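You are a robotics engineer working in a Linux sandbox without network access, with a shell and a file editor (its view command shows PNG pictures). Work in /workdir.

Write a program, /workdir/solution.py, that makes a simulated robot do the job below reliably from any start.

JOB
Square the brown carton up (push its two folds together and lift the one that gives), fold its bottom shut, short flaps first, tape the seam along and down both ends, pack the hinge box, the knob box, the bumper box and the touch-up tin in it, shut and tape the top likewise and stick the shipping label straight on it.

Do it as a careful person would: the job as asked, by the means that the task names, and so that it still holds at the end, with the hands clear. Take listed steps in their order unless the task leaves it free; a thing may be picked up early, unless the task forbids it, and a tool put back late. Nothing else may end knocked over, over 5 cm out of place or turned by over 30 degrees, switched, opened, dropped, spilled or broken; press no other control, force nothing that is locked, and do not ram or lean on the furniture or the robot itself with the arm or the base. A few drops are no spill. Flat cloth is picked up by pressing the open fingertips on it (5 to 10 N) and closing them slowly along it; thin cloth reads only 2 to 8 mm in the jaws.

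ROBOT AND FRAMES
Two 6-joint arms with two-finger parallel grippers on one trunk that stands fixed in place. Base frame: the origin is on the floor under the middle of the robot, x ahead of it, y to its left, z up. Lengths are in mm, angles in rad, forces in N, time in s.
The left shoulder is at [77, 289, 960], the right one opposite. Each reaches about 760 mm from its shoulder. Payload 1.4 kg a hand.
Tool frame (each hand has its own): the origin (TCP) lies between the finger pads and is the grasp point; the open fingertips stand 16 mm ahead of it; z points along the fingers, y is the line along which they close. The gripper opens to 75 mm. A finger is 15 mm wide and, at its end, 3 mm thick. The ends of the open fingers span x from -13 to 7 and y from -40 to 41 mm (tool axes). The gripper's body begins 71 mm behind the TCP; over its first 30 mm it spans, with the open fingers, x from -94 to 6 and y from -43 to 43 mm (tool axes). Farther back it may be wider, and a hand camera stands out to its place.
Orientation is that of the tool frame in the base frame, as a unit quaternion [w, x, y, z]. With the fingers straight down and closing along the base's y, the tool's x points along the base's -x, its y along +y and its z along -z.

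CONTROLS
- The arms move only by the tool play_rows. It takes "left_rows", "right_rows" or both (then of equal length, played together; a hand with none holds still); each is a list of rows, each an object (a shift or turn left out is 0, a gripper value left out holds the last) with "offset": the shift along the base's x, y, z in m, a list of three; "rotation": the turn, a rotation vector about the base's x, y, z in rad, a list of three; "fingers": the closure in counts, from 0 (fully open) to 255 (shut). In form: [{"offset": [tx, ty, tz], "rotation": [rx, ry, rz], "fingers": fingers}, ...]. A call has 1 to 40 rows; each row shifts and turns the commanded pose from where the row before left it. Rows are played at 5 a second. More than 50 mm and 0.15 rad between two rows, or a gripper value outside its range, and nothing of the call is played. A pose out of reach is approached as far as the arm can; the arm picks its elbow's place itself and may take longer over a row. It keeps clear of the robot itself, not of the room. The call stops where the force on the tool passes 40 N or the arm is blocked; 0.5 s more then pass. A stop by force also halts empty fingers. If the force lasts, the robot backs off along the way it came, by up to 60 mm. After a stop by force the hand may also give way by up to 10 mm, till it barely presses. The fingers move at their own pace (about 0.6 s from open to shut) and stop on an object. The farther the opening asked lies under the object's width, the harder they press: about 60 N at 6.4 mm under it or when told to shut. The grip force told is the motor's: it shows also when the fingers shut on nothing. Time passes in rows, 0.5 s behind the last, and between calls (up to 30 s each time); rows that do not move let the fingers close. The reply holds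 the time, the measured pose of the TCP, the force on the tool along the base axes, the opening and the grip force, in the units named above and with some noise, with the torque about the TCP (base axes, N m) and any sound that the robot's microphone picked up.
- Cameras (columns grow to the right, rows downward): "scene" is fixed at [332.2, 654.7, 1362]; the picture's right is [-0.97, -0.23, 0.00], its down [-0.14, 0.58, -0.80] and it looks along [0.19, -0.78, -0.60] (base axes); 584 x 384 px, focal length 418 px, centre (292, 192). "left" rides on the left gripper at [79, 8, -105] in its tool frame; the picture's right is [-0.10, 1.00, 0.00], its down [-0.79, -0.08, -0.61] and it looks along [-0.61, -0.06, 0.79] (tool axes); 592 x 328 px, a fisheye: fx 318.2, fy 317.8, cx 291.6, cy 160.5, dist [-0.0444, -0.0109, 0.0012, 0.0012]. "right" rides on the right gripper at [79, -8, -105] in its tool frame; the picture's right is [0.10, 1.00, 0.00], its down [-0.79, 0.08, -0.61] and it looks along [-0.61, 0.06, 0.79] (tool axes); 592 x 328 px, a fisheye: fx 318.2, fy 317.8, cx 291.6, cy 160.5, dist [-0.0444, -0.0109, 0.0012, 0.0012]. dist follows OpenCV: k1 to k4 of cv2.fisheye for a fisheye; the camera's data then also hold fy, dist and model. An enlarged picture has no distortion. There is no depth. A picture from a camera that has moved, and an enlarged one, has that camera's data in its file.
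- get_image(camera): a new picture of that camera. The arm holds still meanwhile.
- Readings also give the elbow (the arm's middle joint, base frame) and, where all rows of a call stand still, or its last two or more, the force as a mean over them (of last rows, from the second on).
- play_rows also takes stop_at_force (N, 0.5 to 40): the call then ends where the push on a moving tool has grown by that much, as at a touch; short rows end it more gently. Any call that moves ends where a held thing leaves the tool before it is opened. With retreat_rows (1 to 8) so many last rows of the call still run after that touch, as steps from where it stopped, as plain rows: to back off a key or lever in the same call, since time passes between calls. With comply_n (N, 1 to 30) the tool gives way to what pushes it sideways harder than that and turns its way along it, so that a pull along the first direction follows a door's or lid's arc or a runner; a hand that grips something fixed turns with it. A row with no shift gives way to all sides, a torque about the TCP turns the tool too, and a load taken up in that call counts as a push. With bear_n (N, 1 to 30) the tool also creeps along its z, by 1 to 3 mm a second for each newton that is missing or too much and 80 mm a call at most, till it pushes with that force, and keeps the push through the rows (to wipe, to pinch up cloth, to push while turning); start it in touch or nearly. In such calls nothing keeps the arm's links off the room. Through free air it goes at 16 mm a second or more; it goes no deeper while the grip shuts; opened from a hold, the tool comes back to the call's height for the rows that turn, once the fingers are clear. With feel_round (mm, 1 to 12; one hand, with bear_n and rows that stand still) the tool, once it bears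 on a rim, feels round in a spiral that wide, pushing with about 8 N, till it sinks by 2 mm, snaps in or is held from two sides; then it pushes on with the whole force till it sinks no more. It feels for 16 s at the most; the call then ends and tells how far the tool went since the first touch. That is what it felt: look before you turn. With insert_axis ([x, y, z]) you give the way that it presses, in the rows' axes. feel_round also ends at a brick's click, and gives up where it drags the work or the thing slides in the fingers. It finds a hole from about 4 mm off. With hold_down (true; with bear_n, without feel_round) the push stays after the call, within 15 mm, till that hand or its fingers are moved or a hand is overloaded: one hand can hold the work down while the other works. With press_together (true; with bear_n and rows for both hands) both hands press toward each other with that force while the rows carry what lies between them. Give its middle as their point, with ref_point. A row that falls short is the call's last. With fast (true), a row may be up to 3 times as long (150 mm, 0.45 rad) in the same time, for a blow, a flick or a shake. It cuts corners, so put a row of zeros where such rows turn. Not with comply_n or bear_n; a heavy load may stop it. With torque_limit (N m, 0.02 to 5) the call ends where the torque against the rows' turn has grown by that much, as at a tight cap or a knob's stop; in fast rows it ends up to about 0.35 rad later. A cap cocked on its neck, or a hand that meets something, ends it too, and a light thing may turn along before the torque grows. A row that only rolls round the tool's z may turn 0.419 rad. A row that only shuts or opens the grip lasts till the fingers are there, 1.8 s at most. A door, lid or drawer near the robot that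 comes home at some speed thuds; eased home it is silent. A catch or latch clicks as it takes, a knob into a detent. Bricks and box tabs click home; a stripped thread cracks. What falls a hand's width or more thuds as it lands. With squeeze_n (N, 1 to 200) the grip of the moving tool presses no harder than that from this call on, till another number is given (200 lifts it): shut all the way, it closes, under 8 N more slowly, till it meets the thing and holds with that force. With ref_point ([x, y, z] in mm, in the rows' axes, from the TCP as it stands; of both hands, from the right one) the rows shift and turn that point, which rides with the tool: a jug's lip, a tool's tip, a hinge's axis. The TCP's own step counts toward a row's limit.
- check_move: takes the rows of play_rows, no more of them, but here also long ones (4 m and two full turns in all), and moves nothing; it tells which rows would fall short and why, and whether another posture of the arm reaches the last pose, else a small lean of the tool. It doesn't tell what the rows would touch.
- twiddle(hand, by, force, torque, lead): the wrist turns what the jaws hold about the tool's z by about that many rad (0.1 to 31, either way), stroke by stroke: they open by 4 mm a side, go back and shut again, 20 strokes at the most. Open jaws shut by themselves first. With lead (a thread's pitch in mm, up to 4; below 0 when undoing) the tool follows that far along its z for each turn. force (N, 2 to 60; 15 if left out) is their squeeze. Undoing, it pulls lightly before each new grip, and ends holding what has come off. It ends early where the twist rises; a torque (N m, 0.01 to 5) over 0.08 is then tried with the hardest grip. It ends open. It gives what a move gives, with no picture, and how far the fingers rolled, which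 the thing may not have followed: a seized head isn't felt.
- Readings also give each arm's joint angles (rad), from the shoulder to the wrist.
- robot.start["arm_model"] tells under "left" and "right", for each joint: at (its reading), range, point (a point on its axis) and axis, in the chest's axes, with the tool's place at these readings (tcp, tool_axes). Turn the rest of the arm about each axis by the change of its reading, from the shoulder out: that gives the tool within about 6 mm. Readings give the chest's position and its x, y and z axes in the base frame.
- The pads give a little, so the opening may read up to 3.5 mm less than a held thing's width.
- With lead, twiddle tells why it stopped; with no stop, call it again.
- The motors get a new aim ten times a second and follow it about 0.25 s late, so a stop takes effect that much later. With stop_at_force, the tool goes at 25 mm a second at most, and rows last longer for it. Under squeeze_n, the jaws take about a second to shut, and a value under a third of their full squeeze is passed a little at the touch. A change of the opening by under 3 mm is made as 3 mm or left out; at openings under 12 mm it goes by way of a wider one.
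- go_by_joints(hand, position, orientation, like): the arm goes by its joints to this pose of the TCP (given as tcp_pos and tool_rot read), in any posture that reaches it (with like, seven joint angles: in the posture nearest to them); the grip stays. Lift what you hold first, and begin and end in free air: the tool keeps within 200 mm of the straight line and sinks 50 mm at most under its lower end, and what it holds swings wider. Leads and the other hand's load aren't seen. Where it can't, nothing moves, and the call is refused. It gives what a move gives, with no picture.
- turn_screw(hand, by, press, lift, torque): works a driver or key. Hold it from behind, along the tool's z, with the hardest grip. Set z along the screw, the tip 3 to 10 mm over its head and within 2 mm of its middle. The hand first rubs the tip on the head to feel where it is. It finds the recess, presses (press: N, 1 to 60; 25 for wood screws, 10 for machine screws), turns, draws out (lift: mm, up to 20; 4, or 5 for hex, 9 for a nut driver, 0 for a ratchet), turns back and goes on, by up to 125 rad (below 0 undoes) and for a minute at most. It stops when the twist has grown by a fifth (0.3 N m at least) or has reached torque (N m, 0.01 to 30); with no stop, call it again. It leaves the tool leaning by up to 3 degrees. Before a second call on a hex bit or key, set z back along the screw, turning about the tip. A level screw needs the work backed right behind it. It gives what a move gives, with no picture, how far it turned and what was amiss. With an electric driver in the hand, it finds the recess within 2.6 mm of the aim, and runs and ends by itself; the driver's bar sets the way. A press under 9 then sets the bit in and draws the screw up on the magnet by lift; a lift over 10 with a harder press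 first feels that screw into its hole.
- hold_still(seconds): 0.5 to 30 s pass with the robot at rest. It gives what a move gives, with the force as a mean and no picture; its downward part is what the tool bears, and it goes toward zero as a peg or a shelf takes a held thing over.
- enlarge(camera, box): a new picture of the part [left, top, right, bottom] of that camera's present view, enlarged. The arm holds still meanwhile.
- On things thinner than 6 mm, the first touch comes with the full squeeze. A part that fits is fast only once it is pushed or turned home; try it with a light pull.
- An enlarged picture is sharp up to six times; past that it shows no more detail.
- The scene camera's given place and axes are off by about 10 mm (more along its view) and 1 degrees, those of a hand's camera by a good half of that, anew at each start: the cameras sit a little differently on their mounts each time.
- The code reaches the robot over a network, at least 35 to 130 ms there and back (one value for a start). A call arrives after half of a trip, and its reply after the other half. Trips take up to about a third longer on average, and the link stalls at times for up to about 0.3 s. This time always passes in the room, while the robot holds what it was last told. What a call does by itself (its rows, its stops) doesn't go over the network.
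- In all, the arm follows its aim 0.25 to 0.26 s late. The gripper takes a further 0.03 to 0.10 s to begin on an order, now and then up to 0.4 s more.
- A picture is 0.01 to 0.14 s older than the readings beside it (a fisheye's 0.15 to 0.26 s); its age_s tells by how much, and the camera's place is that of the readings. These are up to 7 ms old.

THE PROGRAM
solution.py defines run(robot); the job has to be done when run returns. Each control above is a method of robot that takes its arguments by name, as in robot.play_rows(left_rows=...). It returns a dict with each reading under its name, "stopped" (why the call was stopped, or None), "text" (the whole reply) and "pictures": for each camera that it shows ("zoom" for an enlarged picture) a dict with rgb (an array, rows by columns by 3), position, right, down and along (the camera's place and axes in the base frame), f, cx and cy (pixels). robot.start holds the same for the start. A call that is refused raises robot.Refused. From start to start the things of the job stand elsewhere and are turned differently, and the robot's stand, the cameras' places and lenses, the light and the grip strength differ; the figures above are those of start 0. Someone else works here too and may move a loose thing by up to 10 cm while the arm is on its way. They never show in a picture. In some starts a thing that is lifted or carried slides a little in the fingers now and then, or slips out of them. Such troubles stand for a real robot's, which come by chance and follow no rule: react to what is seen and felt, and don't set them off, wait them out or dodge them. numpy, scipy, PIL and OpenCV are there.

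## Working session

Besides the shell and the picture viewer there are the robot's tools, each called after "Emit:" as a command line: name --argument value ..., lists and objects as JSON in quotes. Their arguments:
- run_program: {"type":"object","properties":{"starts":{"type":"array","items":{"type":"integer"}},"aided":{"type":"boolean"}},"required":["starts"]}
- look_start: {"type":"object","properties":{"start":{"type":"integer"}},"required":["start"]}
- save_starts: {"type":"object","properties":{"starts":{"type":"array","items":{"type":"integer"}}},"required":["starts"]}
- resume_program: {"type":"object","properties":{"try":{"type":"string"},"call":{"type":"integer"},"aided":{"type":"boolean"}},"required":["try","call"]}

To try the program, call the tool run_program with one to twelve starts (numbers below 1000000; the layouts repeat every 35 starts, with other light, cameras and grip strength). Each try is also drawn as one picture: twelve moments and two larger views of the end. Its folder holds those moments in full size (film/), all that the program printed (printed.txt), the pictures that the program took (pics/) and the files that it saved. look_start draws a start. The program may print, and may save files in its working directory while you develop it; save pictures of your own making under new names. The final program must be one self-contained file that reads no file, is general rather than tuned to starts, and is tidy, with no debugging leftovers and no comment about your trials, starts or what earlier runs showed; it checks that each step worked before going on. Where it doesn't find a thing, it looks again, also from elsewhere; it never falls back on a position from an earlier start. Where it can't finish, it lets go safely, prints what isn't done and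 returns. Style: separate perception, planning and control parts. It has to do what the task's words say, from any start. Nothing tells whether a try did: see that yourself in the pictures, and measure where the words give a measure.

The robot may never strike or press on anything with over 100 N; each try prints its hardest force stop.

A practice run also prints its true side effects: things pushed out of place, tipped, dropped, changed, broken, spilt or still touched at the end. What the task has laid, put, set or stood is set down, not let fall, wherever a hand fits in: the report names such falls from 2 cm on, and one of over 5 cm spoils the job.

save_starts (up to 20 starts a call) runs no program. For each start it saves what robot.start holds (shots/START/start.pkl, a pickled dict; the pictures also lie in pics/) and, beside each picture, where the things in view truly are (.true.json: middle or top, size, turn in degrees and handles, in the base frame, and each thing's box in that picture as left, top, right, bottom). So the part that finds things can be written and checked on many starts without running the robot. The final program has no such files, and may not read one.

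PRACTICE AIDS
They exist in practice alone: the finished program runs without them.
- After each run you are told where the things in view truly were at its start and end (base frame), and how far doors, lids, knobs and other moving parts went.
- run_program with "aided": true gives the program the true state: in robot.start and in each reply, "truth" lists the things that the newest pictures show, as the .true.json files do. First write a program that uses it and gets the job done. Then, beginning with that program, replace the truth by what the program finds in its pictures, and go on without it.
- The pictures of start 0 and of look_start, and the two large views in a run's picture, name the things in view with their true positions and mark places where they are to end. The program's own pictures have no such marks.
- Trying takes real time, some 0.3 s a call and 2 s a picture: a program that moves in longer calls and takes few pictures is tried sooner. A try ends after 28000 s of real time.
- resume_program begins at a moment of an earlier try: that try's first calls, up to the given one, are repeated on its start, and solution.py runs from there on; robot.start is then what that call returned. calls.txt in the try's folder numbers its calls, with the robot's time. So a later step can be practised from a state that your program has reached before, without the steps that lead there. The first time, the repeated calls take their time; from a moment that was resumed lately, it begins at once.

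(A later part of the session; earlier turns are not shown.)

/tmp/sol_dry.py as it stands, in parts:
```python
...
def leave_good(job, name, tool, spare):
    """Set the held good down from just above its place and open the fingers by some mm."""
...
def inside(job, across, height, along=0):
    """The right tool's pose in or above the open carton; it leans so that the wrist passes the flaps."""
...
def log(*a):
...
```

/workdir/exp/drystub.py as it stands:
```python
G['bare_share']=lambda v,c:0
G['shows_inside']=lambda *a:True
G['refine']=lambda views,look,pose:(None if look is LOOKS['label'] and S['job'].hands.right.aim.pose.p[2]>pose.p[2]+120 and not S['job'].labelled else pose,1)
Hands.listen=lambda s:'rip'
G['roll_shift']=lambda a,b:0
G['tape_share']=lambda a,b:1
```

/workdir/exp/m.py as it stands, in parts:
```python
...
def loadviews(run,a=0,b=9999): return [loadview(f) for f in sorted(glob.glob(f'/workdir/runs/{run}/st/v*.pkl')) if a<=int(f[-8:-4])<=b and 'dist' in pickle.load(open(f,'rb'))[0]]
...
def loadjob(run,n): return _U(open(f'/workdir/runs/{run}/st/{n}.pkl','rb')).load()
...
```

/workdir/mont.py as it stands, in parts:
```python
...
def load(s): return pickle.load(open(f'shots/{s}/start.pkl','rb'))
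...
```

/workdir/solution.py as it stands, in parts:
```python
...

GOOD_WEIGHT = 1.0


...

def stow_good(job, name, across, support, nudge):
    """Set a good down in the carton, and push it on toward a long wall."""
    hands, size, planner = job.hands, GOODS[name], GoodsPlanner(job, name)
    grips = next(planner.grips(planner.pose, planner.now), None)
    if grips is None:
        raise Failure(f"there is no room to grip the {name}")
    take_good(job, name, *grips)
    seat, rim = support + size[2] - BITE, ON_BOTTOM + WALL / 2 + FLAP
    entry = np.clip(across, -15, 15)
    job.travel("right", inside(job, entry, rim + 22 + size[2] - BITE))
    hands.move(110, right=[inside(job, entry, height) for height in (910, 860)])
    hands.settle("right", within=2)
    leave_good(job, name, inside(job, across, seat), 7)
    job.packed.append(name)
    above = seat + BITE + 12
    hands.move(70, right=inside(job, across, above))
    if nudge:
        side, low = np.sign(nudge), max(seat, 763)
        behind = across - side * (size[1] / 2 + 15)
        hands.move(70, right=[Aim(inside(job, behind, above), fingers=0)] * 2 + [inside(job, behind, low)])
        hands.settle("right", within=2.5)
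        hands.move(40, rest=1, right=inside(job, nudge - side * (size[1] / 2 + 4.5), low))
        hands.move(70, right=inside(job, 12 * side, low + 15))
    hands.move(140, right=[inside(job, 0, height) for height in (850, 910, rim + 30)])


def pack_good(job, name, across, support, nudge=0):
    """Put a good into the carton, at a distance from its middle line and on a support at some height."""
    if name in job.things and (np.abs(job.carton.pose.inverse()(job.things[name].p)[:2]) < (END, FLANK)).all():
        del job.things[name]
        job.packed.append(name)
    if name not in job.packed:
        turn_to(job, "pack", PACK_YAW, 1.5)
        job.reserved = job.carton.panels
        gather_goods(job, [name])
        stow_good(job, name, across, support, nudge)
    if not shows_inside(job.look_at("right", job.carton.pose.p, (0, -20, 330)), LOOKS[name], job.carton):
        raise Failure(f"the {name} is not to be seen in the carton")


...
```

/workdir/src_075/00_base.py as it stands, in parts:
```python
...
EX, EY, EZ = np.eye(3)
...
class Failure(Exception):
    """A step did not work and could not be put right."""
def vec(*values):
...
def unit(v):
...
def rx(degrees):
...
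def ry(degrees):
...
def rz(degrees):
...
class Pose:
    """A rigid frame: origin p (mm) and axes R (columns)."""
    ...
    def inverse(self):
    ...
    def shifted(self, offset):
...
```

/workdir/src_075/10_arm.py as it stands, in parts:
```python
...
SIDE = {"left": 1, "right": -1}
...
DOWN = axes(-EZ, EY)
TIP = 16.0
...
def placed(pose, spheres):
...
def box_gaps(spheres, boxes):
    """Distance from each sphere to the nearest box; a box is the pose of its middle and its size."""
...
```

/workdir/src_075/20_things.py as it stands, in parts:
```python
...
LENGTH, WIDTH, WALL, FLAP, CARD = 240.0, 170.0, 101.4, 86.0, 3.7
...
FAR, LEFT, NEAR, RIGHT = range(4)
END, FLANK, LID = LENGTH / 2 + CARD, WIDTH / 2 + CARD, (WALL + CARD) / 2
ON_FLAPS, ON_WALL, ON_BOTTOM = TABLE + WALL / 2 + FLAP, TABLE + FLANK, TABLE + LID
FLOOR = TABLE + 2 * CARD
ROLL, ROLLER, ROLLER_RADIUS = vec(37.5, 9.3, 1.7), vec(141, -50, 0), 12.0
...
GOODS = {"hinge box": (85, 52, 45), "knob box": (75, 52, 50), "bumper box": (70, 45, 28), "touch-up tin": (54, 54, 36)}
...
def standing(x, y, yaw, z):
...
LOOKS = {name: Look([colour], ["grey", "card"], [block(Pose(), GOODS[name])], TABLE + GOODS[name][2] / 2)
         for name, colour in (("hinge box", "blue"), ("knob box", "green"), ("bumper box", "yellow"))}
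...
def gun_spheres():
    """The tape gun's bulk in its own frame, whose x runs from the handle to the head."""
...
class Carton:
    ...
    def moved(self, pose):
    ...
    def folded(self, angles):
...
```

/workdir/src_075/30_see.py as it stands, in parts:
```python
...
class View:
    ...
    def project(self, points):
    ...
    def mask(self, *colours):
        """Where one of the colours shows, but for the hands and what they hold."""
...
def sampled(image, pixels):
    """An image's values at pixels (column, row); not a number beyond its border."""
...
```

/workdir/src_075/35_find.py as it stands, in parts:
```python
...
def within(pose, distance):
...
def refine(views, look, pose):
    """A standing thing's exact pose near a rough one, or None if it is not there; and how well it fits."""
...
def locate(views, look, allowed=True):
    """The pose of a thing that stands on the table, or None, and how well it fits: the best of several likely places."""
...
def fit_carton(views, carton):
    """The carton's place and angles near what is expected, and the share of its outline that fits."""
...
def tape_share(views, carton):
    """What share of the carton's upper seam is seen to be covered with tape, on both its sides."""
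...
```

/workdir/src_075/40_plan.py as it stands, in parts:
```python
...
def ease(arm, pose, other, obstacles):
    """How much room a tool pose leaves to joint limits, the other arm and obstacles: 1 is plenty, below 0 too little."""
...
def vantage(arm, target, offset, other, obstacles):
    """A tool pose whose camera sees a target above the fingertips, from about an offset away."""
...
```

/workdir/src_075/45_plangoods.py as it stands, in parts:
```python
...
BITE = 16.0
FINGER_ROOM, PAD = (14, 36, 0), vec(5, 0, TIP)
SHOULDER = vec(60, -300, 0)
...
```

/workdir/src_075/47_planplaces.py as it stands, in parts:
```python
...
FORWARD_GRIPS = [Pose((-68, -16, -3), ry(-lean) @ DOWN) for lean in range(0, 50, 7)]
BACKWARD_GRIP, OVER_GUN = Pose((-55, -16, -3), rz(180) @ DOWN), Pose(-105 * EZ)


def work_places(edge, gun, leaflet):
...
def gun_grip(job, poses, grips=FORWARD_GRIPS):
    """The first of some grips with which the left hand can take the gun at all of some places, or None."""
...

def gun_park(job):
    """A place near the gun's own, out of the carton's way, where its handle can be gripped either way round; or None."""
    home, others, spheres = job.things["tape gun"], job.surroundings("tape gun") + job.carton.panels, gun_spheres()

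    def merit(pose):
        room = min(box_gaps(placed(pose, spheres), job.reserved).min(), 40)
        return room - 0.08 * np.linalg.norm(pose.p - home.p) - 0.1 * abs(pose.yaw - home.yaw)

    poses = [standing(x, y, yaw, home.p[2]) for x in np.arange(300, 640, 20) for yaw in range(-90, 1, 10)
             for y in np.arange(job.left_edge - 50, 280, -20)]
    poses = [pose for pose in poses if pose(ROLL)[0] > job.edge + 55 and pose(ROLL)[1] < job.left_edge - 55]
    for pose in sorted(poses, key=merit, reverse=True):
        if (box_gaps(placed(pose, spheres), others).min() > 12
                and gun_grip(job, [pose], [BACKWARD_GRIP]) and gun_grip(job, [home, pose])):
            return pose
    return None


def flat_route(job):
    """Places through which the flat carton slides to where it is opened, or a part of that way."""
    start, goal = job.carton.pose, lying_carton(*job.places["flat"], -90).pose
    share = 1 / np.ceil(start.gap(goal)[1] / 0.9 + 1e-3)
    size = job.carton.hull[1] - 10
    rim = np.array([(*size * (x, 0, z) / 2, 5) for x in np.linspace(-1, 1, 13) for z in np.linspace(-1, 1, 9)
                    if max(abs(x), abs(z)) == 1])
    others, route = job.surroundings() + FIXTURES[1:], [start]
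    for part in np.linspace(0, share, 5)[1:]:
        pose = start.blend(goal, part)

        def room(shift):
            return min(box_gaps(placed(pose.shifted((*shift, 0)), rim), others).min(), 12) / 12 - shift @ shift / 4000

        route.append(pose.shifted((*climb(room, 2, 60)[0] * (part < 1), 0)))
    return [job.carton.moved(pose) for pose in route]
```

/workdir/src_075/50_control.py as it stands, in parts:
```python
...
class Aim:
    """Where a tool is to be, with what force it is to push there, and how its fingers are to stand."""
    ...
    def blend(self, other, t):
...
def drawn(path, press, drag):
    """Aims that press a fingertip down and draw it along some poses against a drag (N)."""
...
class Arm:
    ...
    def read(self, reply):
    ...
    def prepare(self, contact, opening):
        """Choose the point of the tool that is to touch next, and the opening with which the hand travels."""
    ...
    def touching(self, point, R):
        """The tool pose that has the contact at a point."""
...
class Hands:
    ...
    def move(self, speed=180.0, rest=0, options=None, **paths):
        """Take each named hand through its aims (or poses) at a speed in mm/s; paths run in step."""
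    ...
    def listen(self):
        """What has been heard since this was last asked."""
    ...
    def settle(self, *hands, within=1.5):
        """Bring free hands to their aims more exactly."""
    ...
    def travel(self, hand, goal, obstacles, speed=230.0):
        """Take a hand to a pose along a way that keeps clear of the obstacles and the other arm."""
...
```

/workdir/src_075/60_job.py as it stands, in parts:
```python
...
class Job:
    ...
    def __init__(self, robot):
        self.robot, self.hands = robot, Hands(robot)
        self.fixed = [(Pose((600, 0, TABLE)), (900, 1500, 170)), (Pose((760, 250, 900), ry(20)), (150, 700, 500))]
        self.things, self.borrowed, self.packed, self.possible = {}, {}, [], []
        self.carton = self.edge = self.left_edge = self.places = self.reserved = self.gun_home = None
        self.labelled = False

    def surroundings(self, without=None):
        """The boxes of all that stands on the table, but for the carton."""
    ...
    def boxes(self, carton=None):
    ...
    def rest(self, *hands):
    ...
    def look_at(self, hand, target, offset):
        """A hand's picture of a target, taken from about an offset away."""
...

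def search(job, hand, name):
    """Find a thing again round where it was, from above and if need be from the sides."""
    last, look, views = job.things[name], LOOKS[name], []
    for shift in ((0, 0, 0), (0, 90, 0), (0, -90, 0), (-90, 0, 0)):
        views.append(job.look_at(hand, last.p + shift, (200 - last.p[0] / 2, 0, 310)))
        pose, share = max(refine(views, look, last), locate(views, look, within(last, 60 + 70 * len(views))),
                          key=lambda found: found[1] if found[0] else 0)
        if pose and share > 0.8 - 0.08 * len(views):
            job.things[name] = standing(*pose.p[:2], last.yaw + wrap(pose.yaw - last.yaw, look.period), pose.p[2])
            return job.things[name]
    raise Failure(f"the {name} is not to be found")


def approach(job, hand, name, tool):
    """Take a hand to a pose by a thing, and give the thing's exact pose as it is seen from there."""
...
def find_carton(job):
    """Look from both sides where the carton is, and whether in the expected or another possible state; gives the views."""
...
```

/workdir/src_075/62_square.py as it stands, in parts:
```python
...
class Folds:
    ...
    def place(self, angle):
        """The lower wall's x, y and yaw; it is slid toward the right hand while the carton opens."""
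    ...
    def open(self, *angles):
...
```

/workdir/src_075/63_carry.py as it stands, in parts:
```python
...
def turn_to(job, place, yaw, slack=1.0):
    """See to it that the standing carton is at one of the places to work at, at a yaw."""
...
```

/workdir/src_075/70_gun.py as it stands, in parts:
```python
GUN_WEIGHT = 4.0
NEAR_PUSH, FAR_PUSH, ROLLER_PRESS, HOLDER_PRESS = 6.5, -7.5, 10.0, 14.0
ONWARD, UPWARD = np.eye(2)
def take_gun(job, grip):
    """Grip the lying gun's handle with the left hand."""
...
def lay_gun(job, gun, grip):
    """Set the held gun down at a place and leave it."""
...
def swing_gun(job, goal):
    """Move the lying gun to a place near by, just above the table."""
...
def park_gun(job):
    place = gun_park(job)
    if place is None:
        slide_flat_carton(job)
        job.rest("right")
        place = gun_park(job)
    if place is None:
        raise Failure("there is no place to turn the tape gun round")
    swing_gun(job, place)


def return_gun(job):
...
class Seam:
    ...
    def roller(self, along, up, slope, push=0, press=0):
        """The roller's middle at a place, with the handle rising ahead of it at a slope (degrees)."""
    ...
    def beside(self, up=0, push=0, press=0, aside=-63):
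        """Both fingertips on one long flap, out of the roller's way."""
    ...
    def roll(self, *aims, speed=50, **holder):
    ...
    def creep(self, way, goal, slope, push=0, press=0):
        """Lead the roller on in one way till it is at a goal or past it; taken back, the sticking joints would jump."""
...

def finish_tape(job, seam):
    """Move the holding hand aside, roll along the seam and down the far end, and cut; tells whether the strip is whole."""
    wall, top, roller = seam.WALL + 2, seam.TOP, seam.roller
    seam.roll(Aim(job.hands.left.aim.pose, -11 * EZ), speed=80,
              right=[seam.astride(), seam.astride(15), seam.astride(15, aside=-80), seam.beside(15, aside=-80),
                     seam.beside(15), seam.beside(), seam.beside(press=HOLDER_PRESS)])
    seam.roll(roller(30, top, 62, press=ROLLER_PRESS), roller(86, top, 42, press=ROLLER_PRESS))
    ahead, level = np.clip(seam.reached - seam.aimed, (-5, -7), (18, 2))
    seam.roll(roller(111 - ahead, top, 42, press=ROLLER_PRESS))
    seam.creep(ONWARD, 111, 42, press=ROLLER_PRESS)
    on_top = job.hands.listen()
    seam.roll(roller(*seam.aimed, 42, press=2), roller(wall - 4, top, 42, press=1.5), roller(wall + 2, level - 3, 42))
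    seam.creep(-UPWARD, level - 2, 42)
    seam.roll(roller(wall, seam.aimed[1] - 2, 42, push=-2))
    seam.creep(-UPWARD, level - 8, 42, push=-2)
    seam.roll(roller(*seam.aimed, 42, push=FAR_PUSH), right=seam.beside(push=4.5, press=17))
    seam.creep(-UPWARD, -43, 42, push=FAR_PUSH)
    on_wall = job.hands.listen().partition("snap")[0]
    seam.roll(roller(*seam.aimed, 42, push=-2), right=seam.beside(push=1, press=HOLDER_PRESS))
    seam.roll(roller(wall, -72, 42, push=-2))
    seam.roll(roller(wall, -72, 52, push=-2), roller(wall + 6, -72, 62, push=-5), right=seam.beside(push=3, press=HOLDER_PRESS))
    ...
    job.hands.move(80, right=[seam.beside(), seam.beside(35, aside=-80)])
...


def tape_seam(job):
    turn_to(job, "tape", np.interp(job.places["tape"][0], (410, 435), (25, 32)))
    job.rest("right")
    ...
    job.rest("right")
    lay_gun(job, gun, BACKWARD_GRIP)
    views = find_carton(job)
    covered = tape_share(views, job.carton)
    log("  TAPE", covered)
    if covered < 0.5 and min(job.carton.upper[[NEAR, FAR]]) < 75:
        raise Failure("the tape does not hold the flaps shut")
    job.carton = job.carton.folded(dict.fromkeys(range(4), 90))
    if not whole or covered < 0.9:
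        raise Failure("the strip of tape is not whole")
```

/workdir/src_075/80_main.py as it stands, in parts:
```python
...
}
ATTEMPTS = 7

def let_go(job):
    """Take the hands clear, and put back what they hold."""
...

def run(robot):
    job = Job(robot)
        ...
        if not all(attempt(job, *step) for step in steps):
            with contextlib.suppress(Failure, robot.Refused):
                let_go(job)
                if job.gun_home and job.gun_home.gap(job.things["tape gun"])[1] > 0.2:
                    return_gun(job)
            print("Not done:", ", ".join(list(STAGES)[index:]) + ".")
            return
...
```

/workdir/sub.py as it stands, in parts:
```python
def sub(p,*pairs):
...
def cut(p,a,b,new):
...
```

View /workdir/v/a.png

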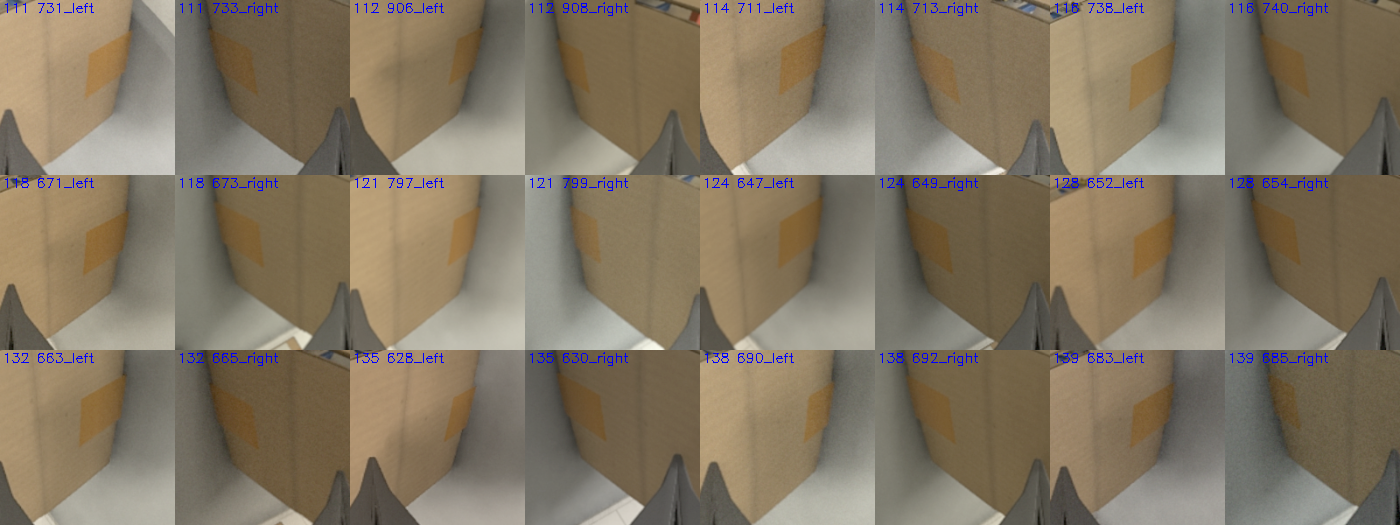

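```bash
cd /workdir; python3 - <<'E'
import glob,json,cv2,numpy as np
fs=sorted(glob.glob('runs/075_start112/pics/*.png'),key=lambda f:int(f.split('/')[-1].split('_')[0]))
out=[]
for f in fs:
    n=int(f.split('/')[-1].split('_')[0]); j=json.load(open(f[:-4]+'.json'))
    if 570<n<905 and j['position'][2]>1050 and j['position'][1]>-290 and (abs(j['position'][1])<120 or 'left' in f):
        o=cv2.resize(cv2.imread(f)[0:240,175:415],(200,200)); o=(255*(o/255)**.7).astype(np.uint8); cv2.putText(o,f.split('/')[-1][:-4],(2,12),0,.45,(0,255,255)); out.append(o)
while len(out)%7: out.append(0*out[0])
cv2.imwrite('v/a.png',np.vstack([np.hstack(out[i:i+7]) for i in range(0,len(out),7)]))
E
grep -n -A32 'def within' src/3*.py | cut -d- -f3- | head -90; grep -A26 'def fit_carton' src/35_find.py; grep -A10 'def shows_inside' src/35_find.py;  grep -A8 'def sampled' src/*.py | cut -d- -f2-
```

```text
src/35_find.py:20:def within(pose, distance):
    return np.linalg.norm(GRID - pose.p[:2], axis=2) < distance


def table_map(views, look, height):
    """For each place at a height: from 1 where all views show a thing's colours to -1 where they show its backdrop."""
    votes = []
    for view in views:
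        image = np.where(view.blots(look.colours), 1.0, -2.0 * view.mask(*look.backdrop))
        votes.append(np.nan_to_num(from_above(view, image, height)) * steepness(view, height) ** 2)
    return (np.sum(votes, 0) / (np.abs(votes).sum(0) + 0.1)).astype(np.float32)


def best_place(votes, look, yaws, allowed=True):
    """The x, y and yaw at which a thing covers most votes and has fewest round it, and a score of up to 1."""
    half = int(max(np.linalg.norm(np.abs(solid).sum(0)[:2]) for solid in look.solids) / CELL) + 6
    offsets = np.mgrid[-half:half + 1, -half:half + 1, :1].reshape(3, -1).T * CELL
    found = []
    for yaw in yaws:
        gaps = ray_gaps(offsets, np.tile(unit((1e-3, 2e-3, -1)), (len(offsets), 1)), look.at(Pose(R=rz(yaw))))
        inside, around = gaps < 0, np.abs(gaps - 16) < 8
        weights = (2 * inside / inside.sum() - around / around.sum()).reshape(2 * half + 1, -1) / 3
        score = np.where(allowed, cv2.filter2D(votes, -1, weights, borderType=cv2.BORDER_REPLICATE), -1)
        found.append((score.max(), *GRID.reshape(-1, 2)[score.argmax()], yaw))
    score, *place = max(found)
    return vec(*place), score


def match(views, look, solids, guess, spread, reach=15):
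    """Fit the numbers that give a thing's solids to its outlines; with their uncertainty and the share that fits."""
    rays = [view.outline(look, solids(guess), reach, 4) @ view.pose.R.T for view in views]
    origins, rays = np.repeat([view.pose.p for view in views], list(map(len, rays)), axis=0), np.vstack(rays)
    numbers, doubt = fit(lambda x: ray_gaps(origins, rays, solids(x)), guess, spread, np.geomspace(2 * reach, 1.5, 9))
def fit_carton(views, carton):
    """The carton's place and angles near what is expected, and the share of its outline that fits."""
    def shaped(x):
        return Carton(carton.nudged(*x[:3]).pose, carton.corner + x[3], carton.lower, carton.upper + x[4:])

    flat = carton.corner < 10
    spread = np.r_[15, 15, 5, 0.1 if flat or carton.lower.any() else 5, [0.1 if flat else 10] * 4]
    fits = [match(views, LOOKS["carton"], lambda x: shaped(x).solids, np.r_[shift, np.zeros(5)], spread)
            for shift in carton_shifts(views, carton)]
    numbers, doubt, share = max(fits, key=lambda found: found[2])
    log("   FC", numbers, doubt, [round(f[2], 2) for f in fits], shaped(numbers).corner, shaped(numbers).upper)
    found = shaped(numbers)
    lying, hollow = abs(found.pose.R[2, 2]) < 0.5, evenness(views, found) < 0.4
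    odd = found.corner > 80 and (hollow if lying else not hollow and found.upper.max() < 25)
    sealed = found.upper.min() > 75 and tape_share(views, found) > 0.7
    return found, share * (doubt[:2].max() < 3) - 0.25 * odd + 0.15 * sealed


def tape_share(views, carton):
    """What share of the carton's upper seam is seen to be covered with tape, on both its sides."""
    points = carton.pose(np.array(list(itertools.product(np.linspace(-110, 110, 23), (-6, 6), [LID]))))
    taped, seen = (np.any([sampled(view.mask(*colours), view.project(points)) > 0.5 for view in views], axis=0)
                   for colours in (["tape"], ["tape", "card"]))
    return taped.sum() / max(seen.sum(), 30)


def evenness(views, carton):
def shows_inside(view, look, carton):
    """Whether a thing's colours show within the open carton's walls."""
    rays = view.rays(np.argwhere(view.mask(*look.colours))[:, ::-1]) @ view.pose.R.T
    log("  IN", look.colours, (ray_gaps(view.pose.p, rays, [block(carton.pose, (LENGTH, WIDTH, WALL))]) < 0).sum())
    return (ray_gaps(view.pose.p, rays, [block(carton.pose, (LENGTH, WIDTH, WALL))]) < 0).sum() > 120


def guess_flat_carton(views):
    """Rough x, y and yaw of the flat carton's lower long wall, or None."""
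    look = Look(["card"], ["plain"], [block(Pose(), (LENGTH + WIDTH, WALL + 2 * FLAP, CARD))])
    (*middle, yaw), score = best_place(table_map(views, look, TABLE + 10), look, range(-180, 0, 5))
src/30_see.py:def sampled(image, pixels):
    """An image's values at pixels (column, row); not a number beyond its border."""
    return ndimage.map_coordinates(image, np.asarray(pixels).T[::-1], float, order=1, cval=np.nan)


def ray_gaps(origins, directions, solids):
    """By how much (mm) each ray passes outside the nearest solid; below 0 it goes through one."""
    gaps = np.full(len(directions), np.inf)
    moments = cross(directions, origins)
```

View /workdir/v/a.png

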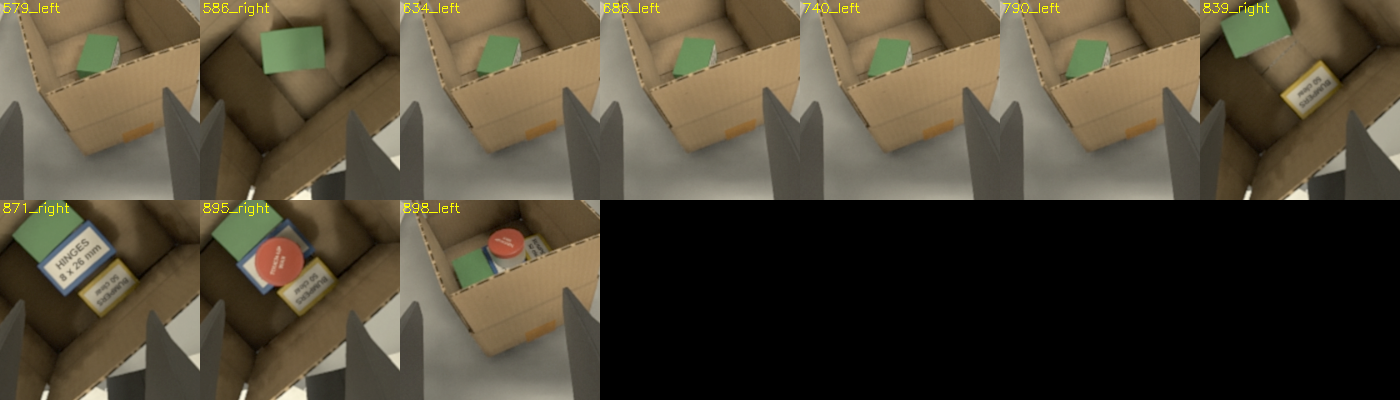

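```bash
cd /workdir; cat sub.py; cat > /tmp/e.py <<'E'
from sub import *
sub('47','''def flat_route(job):''','''def gun_drags(job):
    """Each the left tool's pose on the gun's roll, and a place that is better to reach; the best first."""
    gun, arm = job.things["tape gun"], copy.copy(job.hands.left)
    others = job.surroundings("tape gun") + job.carton.panels
    arm.prepare(PAD, ROLL_SPAN)

    def gap(pose):
        return box_gaps(placed(pose, gun_spheres()), others).min()

    def remoteness(pose):
        return np.linalg.norm(pose((-60, -16, 0))[:2] - (max(420, job.edge + 90), 370))

    outward = gun(ROLL) - SHOULDER * (1, -1, 1)
    heading, least = np.degrees(np.arctan2(outward[1], outward[0])) - gun.yaw, min(5, gap(gun) - 2)
    touches = [arm.touching(ROLL + 26 * EZ, rz(heading + swing) @ ry(-lean) @ DOWN)
               for lean, swing in itertools.product((10, 25, 35, 44), (0, -25, 25))]
    goals = [gun.shifted(rz(way)[:, 0] * length) for way in range(0, 360, 20) for length in (50, 100, 160)]
    for goal, touch in itertools.product(sorted(goals, key=remoteness), touches):
        path = [gun.blend(goal, share) for share in np.linspace(0, 1, 5)]
        if (remoteness(goal) < remoteness(gun) - 15 and lies_safely(job, goal) and min(map(gap, path)) > least
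                and all(ease(arm, pose @ touch.shifted(up * EZ), job.hands.right.spheres, others) > 0.3
                        for pose in path for up in (0, 45))):
            yield touch, goal


def flat_route(job):''',
'''def gun_park(job):''','''def lies_safely(job, gun):
    """Whether the gun's head is well on the table at a place."""
    return gun(ROLL)[0] > job.edge + 55 and gun(ROLL)[1] < job.left_edge - 55


def gun_ready(job):
    """Whether the gun lies about where it was parked, so that it can be taken for taping."""
    gun = job.things["tape gun"]
    distance, angle = gun.gap(job.gun_place)
    return (distance < 15 and angle < 0.1) or (distance < 60 and gun_grip(job, [gun], [BACKWARD_GRIP]) is not None)


def gun_park(job):''',
'''    poses = [pose for pose in poses if pose(ROLL)[0] > job.edge + 55 and pose(ROLL)[1] < job.left_edge - 55]
    for pose in sorted(poses, key=merit, reverse=True):
        if (box_gaps(''','''    for pose in sorted(poses, key=merit, reverse=True):
        if (lies_safely(job, pose) and box_gaps(''',
'''Pose(-105 * EZ)
''','''Pose(-105 * EZ)
ROLL_SPAN = 50
''')
sub('60','self.reserved = self.gun_home = None','self.reserved = self.gun_home = self.gun_place = None',
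'''    for shift in ((0, 0, 0), (0, 90, 0), (0, -90, 0), (-90, 0, 0)):
        views.append(job.look_at(hand, last.p + shift, (200 - last.p[0] / 2, 0, 310)))
        pose, share = max(refine(views, look, last), locate(views, look, within(last, 60 + 70 * len(views))),
                          key=lambda found: found[1] if found[0] else 0)
        if pose and share > 0.8 - 0.08 * len(views):
''','''    near = [last.p + shift for shift in ((0, 0, 0), (0, 90, 0), (0, -90, 0), (-90, 0, 0))]
    far = [vec(x, SIDE[hand] * y, last.p[2]) for x, y in ((680, 450), (680, 150), (420, 450), (420, 150))]
    for target, radius in itertools.zip_longest(near + far, (130, 200, 270, 340), fillvalue=700):
        ahead = target[0] if radius == 700 else last.p[0]
        views.append(job.look_at(hand, target, (200 - ahead / 2, 0, 310)))
        pose, share = max(refine(views, look, last), locate(views, look, within(last, radius)),
                          key=lambda found: found[1] if found[0] else 0)
        if pose and share > max(0.8 - 0.08 * len(views), 0.48):
''')
sub('70','''    swing_gun(job, place)

''','''    job.gun_place = place
    swing_gun(job, place)


def drag_gun(job):
    """Draw the gun within better reach, with the fingertips pressed on its roll."""
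    hands, (touch, goal) = job.hands, next(gun_drags(job), (None, None))
    if touch is None:
        raise Failure("the tape gun is out of reach")
    hands.left.prepare(PAD, ROLL_SPAN)
    gun = approach(job, "left", "tape gun", touch.shifted(45 * EZ))
    hands.move(60, left=(gun @ touch).shifted(12 * EZ))
    hands.settle("left", within=2.5)
    path = [gun.blend(goal, share) @ touch for share in (0, 0.2, 0.6, 1)]
    hands.move(45, rest=1, left=path[:1] + drawn(path, 8, 5))
    hands.move(60, left=[path[-1], path[-1].shifted(45 * EZ)])
    job.things["tape gun"] = goal


def fetch_gun(job):
    """Bring the gun back to where it was parked, if it has fallen or been moved."""
    for _ in range(5):
        if gun_ready(job):
            return
        job.rest("right")
        grip = gun_grip(job, [search(job, "left", "tape gun"), job.gun_place], [BACKWARD_GRIP] + FORWARD_GRIPS)
        log("  FETCH", job.things["tape gun"].p, job.things["tape gun"].yaw, grip is not None)
        if grip is None:
            drag_gun(job)
        else:
            job.hands.move(100, left=(take_gun(job, grip) @ grip).shifted(25 * EZ))
            lay_gun(job, job.gun_place, grip)
            approach(job, "left", "tape gun", grip @ OVER_GUN)
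    raise Failure("the tape gun does not come back to its place")

''',
'''def tape_seam(job):
    turn_to(''','''def check_tape(job, whole):
    """Make sure that the strip holds the flaps shut, covers the seam and runs well down both ends."""
    covered = tape_share(find_carton(job), job.carton)
    log("  TAPE", covered)
    if covered < 0.5 and min(job.carton.upper[[NEAR, FAR]]) < 75:
        raise Failure("the tape does not hold the flaps shut")
    job.carton = job.carton.folded(dict.fromkeys(range(4), 90))
    if not whole or covered < 0.9:
        raise Failure("the strip of tape is not whole")
    for hand, end in SIDE.items():
        view = job.look_at(hand, job.carton.pose(end * 90 * EX), job.carton.pose.R @ (end * 210, end * 170, 250))
        log("  END", hand, bare_depth(view, fit_carton([view], job.carton)[0], end), bare_depth(view, job.carton, end))
        if bare_depth(view, fit_carton([view], job.carton)[0], end) < LEAST_TAIL:
            raise Failure("the tape does not run far enough down the carton's end")


def tape_seam(job):
    fetch_gun(job)
    turn_to(''',
'''    lay_gun(job, gun, BACKWARD_GRIP)
    views = find_carton(job)
    covered = tape_share(views, job.carton)
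    log("  TAPE", covered)
    if covered < 0.5 and min(job.carton.upper[[NEAR, FAR]]) < 75:
        raise Failure("the tape does not hold the flaps shut")
    job.carton = job.carton.folded(dict.fromkeys(range(4), 90))
    if not whole or covered < 0.9:
        raise Failure("the strip of tape is not whole")
''','''    lay_gun(job, gun, BACKWARD_GRIP)
    check_tape(job, whole)
''',
'GUN_WEIGHT = 4.0\n','GUN_WEIGHT, LEAST_TAIL = 4.0, 28\n')
sub('35','''def evenness(views''','''def bare_depth(view, carton, end):
    """How far (mm) below the top bare card first shows in the middle of one end wall; the wall's height if nowhere."""
    drops = np.arange(12, 46, 2)
    points = [(end * END, across, LID - drop) for drop in drops for across in range(-60, 61, 10)]
    colour = np.where(view.mask("card", "tape"), view.depth, np.nan)
    colour = sampled(colour, view.project(carton.pose(np.array(points)))).reshape(len(drops), -1)
    card = np.percentile(np.nan_to_num(colour, nan=0.4), 30)
    return drops[colour[:, 5:8].mean(1) < min(card, 0.45) + 0.1].min(initial=WALL)


def evenness(views''')
sub('75','''def stow_good(job''','''def reach_in(job, across, hanging=0):
    """Take the right hand down between the flaps, with what hangs some mm below its fingertips."""
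    job.travel("right", inside(job, across, RIM + 22 + hanging))
    job.hands.move(110, right=[inside(job, across, height) for height in (910, 860)])
    job.hands.settle("right", within=2)


def draw_out(job):
    job.hands.move(140, right=[inside(job, 0, height) for height in (850, 910, RIM + 30)])


def shove_good(job, name, behind, above, place):
    """Come down behind a good on the carton's floor, and push it to its place by a long wall."""
    hands, size = job.hands, GOODS[name]
    side, low = np.sign(place), max(FLOOR + size[2] - BITE, 763)
    hands.move(70, right=[Aim(inside(job, behind, above), fingers=0)] * 2 + [inside(job, behind, low)])
    hands.settle("right", within=2.5)
    hands.move(40, rest=1, right=inside(job, place - side * (size[1] / 2 + 4.5), low))
    hands.move(70, right=inside(job, 12 * side, low + 15))


def shove_fallen_good(job, name, place):
    """Push a good that has fallen into the carton out of the next one's way."""
    job.rest("left")
    job.hands.right.prepare((0, 0, TIP), 0)
    reach_in(job, 0, 10)
    shove_good(job, name, 5 - 28 * np.sign(place), 835, place)
    draw_out(job)


def stow_good(job''',
'''    seat, rim = support + size[2] - BITE, ON_BOTTOM + WALL / 2 + FLAP
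    entry = np.clip(across, -15, 15)
    job.travel("right", inside(job, entry, rim + 22 + size[2] - BITE))
    hands.move(110, right=[inside(job, entry, height) for height in (910, 860)])
    hands.settle("right", within=2)
    leave_good(job, name, inside(job, across, seat), 7)
    job.packed.append(name)
    above = seat + BITE + 12
''','''    reach_in(job, np.clip(across, -15, 15), size[2] - BITE)
    leave_good(job, name, inside(job, across, support + size[2] - BITE), 7)
    job.packed.append(name)
    above = support + size[2] + 12
''',
'''        side, low = np.sign(nudge), max(seat, 763)
        behind = across - side * (size[1] / 2 + 15)
        hands.move(70, right=[Aim(inside(job, behind, above), fingers=0)] * 2 + [inside(job, behind, low)])
        hands.settle("right", within=2.5)
        hands.move(40, rest=1, right=inside(job, nudge - side * (size[1] / 2 + 4.5), low))
        hands.move(70, right=inside(job, 12 * side, low + 15))
    hands.move(140, right=[inside(job, 0, height) for height in (850, 910, rim + 30)])
''','''        shove_good(job, name, across - np.sign(nudge) * (size[1] / 2 + 15), above, nudge)
    draw_out(job)
''',
'''        del job.things[name]
        job.packed.append(name)
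''','''        del job.things[name]
        job.packed.append(name)
        if nudge:
            shove_fallen_good(job, name, nudge)
''','GOOD_WEIGHT = 1.0\n','GOOD_WEIGHT, RIM = 1.0, ON_BOTTOM + WALL / 2 + FLAP\n')
sub('80','''def run(robot):''','''def give_up(job):
    """Leave the table in order as far as that can be done, with the hands clear."""
    with contextlib.suppress(Failure, job.robot.Refused):
        let_go(job)
        if job.gun_home and job.gun_home.gap(job.things["tape gun"])[1] > 0.2:
            return_gun(job)
    with contextlib.suppress(Failure, job.robot.Refused):
        let_go(job)


def run(robot):''','''            with contextlib.suppress(Failure, robot.Refused):
                let_go(job)
                if job.gun_home and job.gun_home.gap(job.things["tape gun"])[1] > 0.2:
                    return_gun(job)
''','''            give_up(job)
''','ATTEMPTS = 7','ATTEMPTS = 9')
E
PYTHONPATH=. python3 /tmp/e.py; grep -n 'SIDE =\|SIDE,' src/*.py | head -3; sed -n 1,20p src/35_find.py; grep -A30 '^def refine' src/35_find.py
```

```text
def sub(p,*pairs):
    import glob
    p=p if '/' in p or p.endswith('.py') else glob.glob('/workdir/src/'+p+'*')[0]
    s=open(p).read()
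    for a,b in zip(pairs[::2],pairs[1::2]):
        assert a in s,(p,a); s=s.replace(a,b)
    open(p,'w').write(s)
def cut(p,a,b,new):
    import glob
    p=p if '/' in p or p.endswith('.py') else glob.glob('/workdir/src/'+p+'*')[0]
    s=open(p).read(); i=s.index(a); j=s.index(b,i+1) if b else len(s)
    open(p,'w').write(s[:i]+new+s[j:])
src/10_arm.py:5:SIDE = {"left": 1, "right": -1}
src/35_find.py:241:        builds = {hand: Build(hand, errors) for hand, errors in zip(SIDE, x[3:].reshape(2, -1))}
src/35_find.py:251:    return x[:3], dict(zip(SIDE, x[3:].reshape(2, -1))), misfit
# ----------------------------------------------------------------------------
# Perception: finding the things
# ----------------------------------------------------------------------------

CELL = 4.0
GRID = np.dstack(np.meshgrid(np.arange(130, 940, CELL), np.arange(-720, 760, CELL), indexing="ij"))


def from_above(view, image, height):
    """An image's values at the places of the grid, at a height; not a number where they are not seen."""
    pixels = view.project(np.column_stack([GRID.reshape(-1, 2), np.full(GRID.size // 2, height)]))
    return sampled(np.where(view.hidden, np.nan, image), pixels).reshape(GRID.shape[:2])


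def steepness(view, height):
    """For each place at a height: 1 if it is seen from straight above, less if aslant."""
    return 1 / (1 + ((GRID - view.pose.p[:2]) ** 2).sum(2) / (view.pose.p[2] - height) ** 2)


def within(pose, distance):
def refine(views, look, pose):
    """A standing thing's exact pose near a rough one, or None if it is not there; and how well it fits."""
    place, doubt, share = match(views, look, lambda x: look.at(standing(*x, pose.p[2])), vec(*pose.p[:2], pose.yaw), (15,) * 3)
    return standing(*place, pose.p[2]) if share > 0.5 and doubt[:2].max() < 3 else None, share


def locate(views, look, allowed=True):
    """The pose of a thing that stands on the table, or None, and how well it fits: the best of several likely places."""
    votes, found = table_map(views, look, look.height + look.solids[0][0, 2]), {0: (None, 0)}
    for _ in range(3):
        place, score = best_place(votes, look, range(-look.period // 2, look.period // 2, 10), allowed)
        if score < 0.4:
            break
        rough = standing(*place, look.height)
        pose, share = refine(views, look, rough)
        log("   LOC", place, round(score, 2), round(share, 2))
        if pose:
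            found[score + share] = pose, share
        allowed = allowed & ~within(rough, 50)
    return found[max(found)]


def clear_of(boxes):
    """The places of the grid that lie clear of some boxes."""
    cells = np.column_stack([GRID.reshape(-1, 2), np.tile((TABLE + 5, 0), (GRID.size // 2, 1))])
    return (box_gaps(cells, boxes) > 24).reshape(GRID.shape[:2])


def light_steps(views):
    """How the light on grey things changes along x and along y, in the table's plane."""
    total, seen = 0, 0.05
```

```bash
cd /workdir; cat > /tmp/e.py <<'E'
from sub import *
cut('60','def search(job','            job.things[name] = standing(*pose.p[:2], last.yaw','''def search(job, hand, name):
    """Find a thing again: round where it was, and if need be all over the hand's side of the table."""
    last, look, views = job.things[name], LOOKS[name], []
    near = [(last.p + shift, 130 + 70 * count, 0.72 - 0.08 * count)
            for count, shift in enumerate(((0, 0, 0), (0, 90, 0), (0, -90, 0), (-90, 0, 0)))]
    far = [(vec(x, SIDE[hand] * y, last.p[2]), 700, 0.72) for x in (680, 420) for y in (450, 150)]
    for target, radius, enough in near + far:
        views.append(job.look_at(hand, target, (200 - target[0] / 2, 0, 310)))
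        pose, share = max(refine(views, look, last), locate(views, look, within(last, radius)),
                          key=lambda found: found[1] if found[0] else 0)
        if pose and share > enough:
''')
cut('70','    for hand, end in SIDE.items():','def tape_seam','''    if min(tail_length(job, hand) for hand in SIDE) < LEAST_TAIL:
        job.short_strips += 1
        if job.short_strips <= SPARE_STRIPS:
            raise Failure("the tape does not run far enough down the carton's end")
        print("Not quite done: the tape runs only a little way down one end.")


''')
sub('70','def check_tape(','''def tail_length(job, hand):
    """Look how far the tape runs down that end of the carton which faces a hand."""
    end, pose = SIDE[hand], job.carton.pose
    view = job.look_at(hand, pose(end * 70 * EX), pose.R @ (end * 220, end * 150, 250))
    log("  END", hand, bare_depth(view, fit_carton([view], job.carton)[0], end), bare_depth(view, job.carton, end), unit(job.hands[hand].pose(job.hands[hand].build.mount.p) - pose((end * END, 0, 25))) @ pose.R * 100)
    return bare_depth(view, fit_carton([view], job.carton)[0], end)


def check_tape(''','GUN_WEIGHT, LEAST_TAIL = 4.0, 28\n','GUN_WEIGHT, LEAST_TAIL, SPARE_STRIPS = 4.0, 28, 3\n',
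'''    seam.creep(-UPWARD, -43, 42, push=FAR_PUSH)
    on_wall = job.hands.listen().partition("snap")[0]
''','''    at_edge = job.hands.listen()
    seam.creep(-UPWARD, -43, 42, push=FAR_PUSH)
    if "rip" not in job.hands.sounds:
        dab_far_end(seam)
    on_wall = (at_edge + job.hands.listen()).partition("snap")[0]
''','def finish_tape(','''def dab_far_end(seam):
    """Press the roller on the far end a little harder for a moment."""
    dab = [seam.roller(*seam.aimed + up * UPWARD, 42, push=FAR_PUSH - more) for up, more in ((4, 2), (12, 2), (4, 0))]
    seam.roll(*dab, speed=30, right=[seam.beside(push=6, press=21)] * 2 + [seam.beside(push=4.5, press=17)])


def finish_tape(''')
sub('60','        self.labelled = False\n','        self.labelled, self.short_strips = False, 0\n')
E
PYTHONPATH=. python3 /tmp/e.py; echo "G['bare_depth']=lambda *a:99" >> exp/drystub.py; cat > exp/wl3.py <<'E'
exec(open('/workdir/exp/m.py').read())
import re
log=lambda *a:0
for run in sorted(glob.glob('runs/074_*')):
    L=open(run+'/log.txt').read(); run=run[5:]
    n=int(re.findall(r'== \S* ?find_carton.*? at call (\d+)',L)[-1]); job,T=loadjob(run,n); out=[]
    for v in loadviews(run,n-8,n)[-2:]:
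        side=SIDE[v.camera]; f=fit_carton([v],job.carton)[0]
        flip=lambda c:c.moved(c.pose@Pose(R=rx(180)))
        class C: pass
        def fl(c): o=C(); o.pose=c.pose@Pose(R=rx(180)); return o
        out.append(f'{v.camera[0]} fit {bare_depth(v,fl(f),side)} raw {bare_depth(v,fl(job.carton),side)} top {bare_depth(v,f,side)} d {job.carton.pose.inverse()(f.pose.p)[:2].round(1)} |')
    print(run,*out)
E
python3 exp/wl3.py; ./mk all; grep -E 'END|FAIL' /tmp/dry8/log.txt
```

```text
074_start101 l fit 101 raw 101 top 12 d [-3.2  4.6] | r fit 34 raw 34 top 12 d [0.1 0.1] |
074_start70 l fit 101 raw 101 top 12 d [-2.   2.6] | r fit 101 raw 101 top 12 d [ 0.8 -0.3] |
074_start71 l fit 40 raw 42 top 12 d [-1.1  2. ] | r fit 101 raw 12 top 12 d [ 0.4 -0.5] |
074_start72 l fit 22 raw 32 top 12 d [-4.1  4.6] | r fit 101 raw 101 top 12 d [-0.4  0.2] |
074_start85 l fit 42 raw 101 top 12 d [-2.1  2.4] | r fit 38 raw 40 top 12 d [ 0.8 -0.2] |
074_start88 l fit 42 raw 101 top 12 d [-3.9  4.3] | r fit 40 raw 40 top 12 d [-0.3 -0.2] |
074_start91 l fit 22 raw 22 top 12 d [-0.1 -0.8] | r fit 101 raw 12 top 12 d [ 1.3 -1.6] |
074_start94 l fit 101 raw 101 top 12 d [-3.   3.3] | r fit 101 raw 101 top 12 d [-0.  -0.3] |
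074_start95 l fit 40 raw 42 top 12 d [-1.2  2.5] | r fit 16 raw 101 top 12 d [-3.3 -0. ] |
074_start96 l fit 101 raw 101 top 12 d [0.2 5.9] | r fit 101 raw 101 top 101 d [-1.5 -0.2] |
074_start98 l fit 20 raw 28 top 12 d [-3.3  3.4] | r fit 42 raw 12 top 12 d [ 1.8 -0.2] |
074_start99 l fit 101 raw 101 top 12 d [-0.7  0.9] | r fit 101 raw 101 top 12 d [ 2.6 -0.2] |
8 done 23 rows 3797 calls 413 cpu 40 19 fold_flap: EASE -0.07
  END left 99 99 [24.5 77.8 57.9]
  END right 99 99 [-52.4 -47.4  70.8]
  END left 99 99 [23.8 55.3 79.8]
  END right 99 99 [-52.2 -47.3  71. ]
```

```bash
cd /workdir; cat > exp/vs.py <<'E'
exec(open('/workdir/exp/m.py').read())
import re
log=lambda *a:0
jobs=[]
for run in ('074_start96','074_start99','074_start98','074_start70'):
    L=open('runs/'+run+'/log.txt').read()
    n=int(re.findall(r'== \S* ?tape_seam.*? at call (\d+)',L)[0]); job,T=loadjob(run,n); jobs.append(job); print(run,job.carton.pose.p,job.carton.pose.yaw,job.fixed[0][0].p)
v=loadviews(run,n-8,n); v=[x for x in v if x.camera=='left'][0]
for cam in ((300,170,230),(290,140,280),(320,120,300),(300,200,180)):
  for tgt in ((70,0),(160,0),(230,0),(230,60),(290,0)):
    out=[]
    for job in jobs:
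        c=job.carton.pose; arm=job.hands.left; arm.prepare((0,0,150),75); t=c((*tgt,0))
        p=vantage(arm,t,c(cam)-t,job.hands.right.spheres,job.boxes()); v.pose=p@arm.build.mount
        e=ease(arm,p,job.hands.right.spheres,job.boxes())
        out.append(f'{unit(v.pose.p-c((END,0,25)))@c.R[:,0]:.2f} e{e:.1f} {v.project([c((END,0,25))])[0].round()}')
    print(cam,tgt,' | '.join(out))
E
python3 exp/vs.py
```

```text
074_start96 [387.15  42.72 876.7 ] 25.514578703662767 [701.9  107.91 849.61]
074_start99 [412.39  45.73 876.7 ] 26.424502915322464 [753.97 -12.   849.61]
074_start98 [431.37  47.72 876.7 ] 39.35805352172847 [964.88 103.58 849.61]
074_start70 [411.15  45.3  876.7 ] 29.28460619004903 [885.97  68.   849.61]
(300, 170, 230) (70, 0) 0.20 e1.0 [264.  50.] | 0.28 e0.9 [274.  42.] | 0.37 e1.0 [266.  53.] | 0.23 e1.0 [263.  52.]
(300, 170, 230) (160, 0) 0.44 e1.0 [345.  65.] | 0.28 e0.9 [299. 117.] | 0.48 e1.0 [295. 118.] | 0.42 e1.0 [345.  57.]
(300, 170, 230) (230, 0) 0.52 e1.0 [414.  64.] | 0.47 e1.0 [416.  52.] | 0.51 e1.0 [405.  34.] | 0.48 e1.0 [261. 178.]
(300, 170, 230) (230, 60) 0.51 e1.0 [411.  25.] | 0.45 e1.0 [304. 204.] | 0.48 e1.0 [308. 204.] | 0.50 e1.0 [407.   6.]
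(300, 170, 230) (290, 0) 0.50 e1.0 [220. 236.] | 0.53 e1.0 [238. 240.] | 0.55 e1.0 [228. 234.] | 0.51 e1.0 [228. 236.]
(290, 140, 280) (70, 0) 0.16 e1.0 [264.  51.] | 0.15 e1.0 [264.  56.] | 0.33 e1.0 [265.  55.] | 0.12 e1.0 [260.  62.]
(290, 140, 280) (160, 0) 0.35 e1.0 [342.  63.] | 0.28 e1.0 [298. 114.] | 0.39 e1.0 [338.  56.] | 0.33 e1.0 [297. 112.]
(290, 140, 280) (230, 0) 0.45 e1.0 [408.  62.] | 0.39 e1.0 [266. 176.] | 0.43 e1.0 [279. 180.] | 0.39 e1.0 [408.  44.]
(290, 140, 280) (230, 60) 0.35 e1.0 [316. 202.] | 0.32 e1.0 [316. 202.] | 0.42 e1.0 [390.  -5.] | 0.35 e1.0 [317. 198.]
(290, 140, 280) (290, 0) 0.43 e1.0 [466.  42.] | 0.40 e1.0 [248. 237.] | 0.46 e1.0 [263. 238.] | 0.43 e1.0 [240. 229.]
(320, 120, 300) (70, 0) 0.10 e0.8 [265.  53.] | 0.09 e1.0 [266.  56.] | 0.15 e1.0 [260.  67.] | 0.07 e1.0 [262.  60.]
(320, 120, 300) (160, 0) 0.31 e1.0 [339.  65.] | 0.25 e1.0 [339.  61.] | 0.44 e1.0 [337.  61.] | 0.29 e1.0 [339.  58.]
(320, 120, 300) (230, 0) 0.37 e1.0 [267. 172.] | 0.31 e1.0 [274. 175.] | 0.39 e1.0 [279. 175.] | 0.34 e1.0 [267. 169.]
(320, 120, 300) (230, 60) 0.43 e1.0 [399.  42.] | 0.35 e0.9 [403.  16.] | 0.31 e0.9 [335. 191.] | 0.37 e0.9 [399.  11.]
(320, 120, 300) (290, 0) 0.41 e1.0 [247. 230.] | 0.38 e1.0 [249. 232.] | 0.46 e1.0 [263. 231.] | 0.42 e1.0 [251. 227.]
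(300, 200, 180) (70, 0) 0.29 e1.0 [272.  39.] | 0.27 e1.0 [268.  47.] | 0.43 e1.0 [269.  47.] | 0.30 e1.0 [267.  45.]
(300, 200, 180) (160, 0) 0.49 e1.0 [348.  67.] | 0.48 e1.0 [349.  64.] | 0.52 e1.0 [292. 120.] | 0.52 e1.0 [348.  61.]
(300, 200, 180) (230, 0) 0.57 e1.0 [416.  65.] | 0.53 e1.0 [253. 180.] | 0.57 e1.0 [257. 180.] | 0.51 e1.0 [419.  44.]
(300, 200, 180) (230, 60) 0.57 e1.0 [413.  23.] | 0.51 e1.0 [286. 201.] | 0.57 e1.0 [291. 195.] | 0.52 e1.0 [406.   3.]
(300, 200, 180) (290, 0) 0.57 e1.0 [201. 227.] | 0.57 e1.0 [206. 228.] | 0.57 e1.0 [189. 219.] | 0.57 e1.0 [215. 231.]
```

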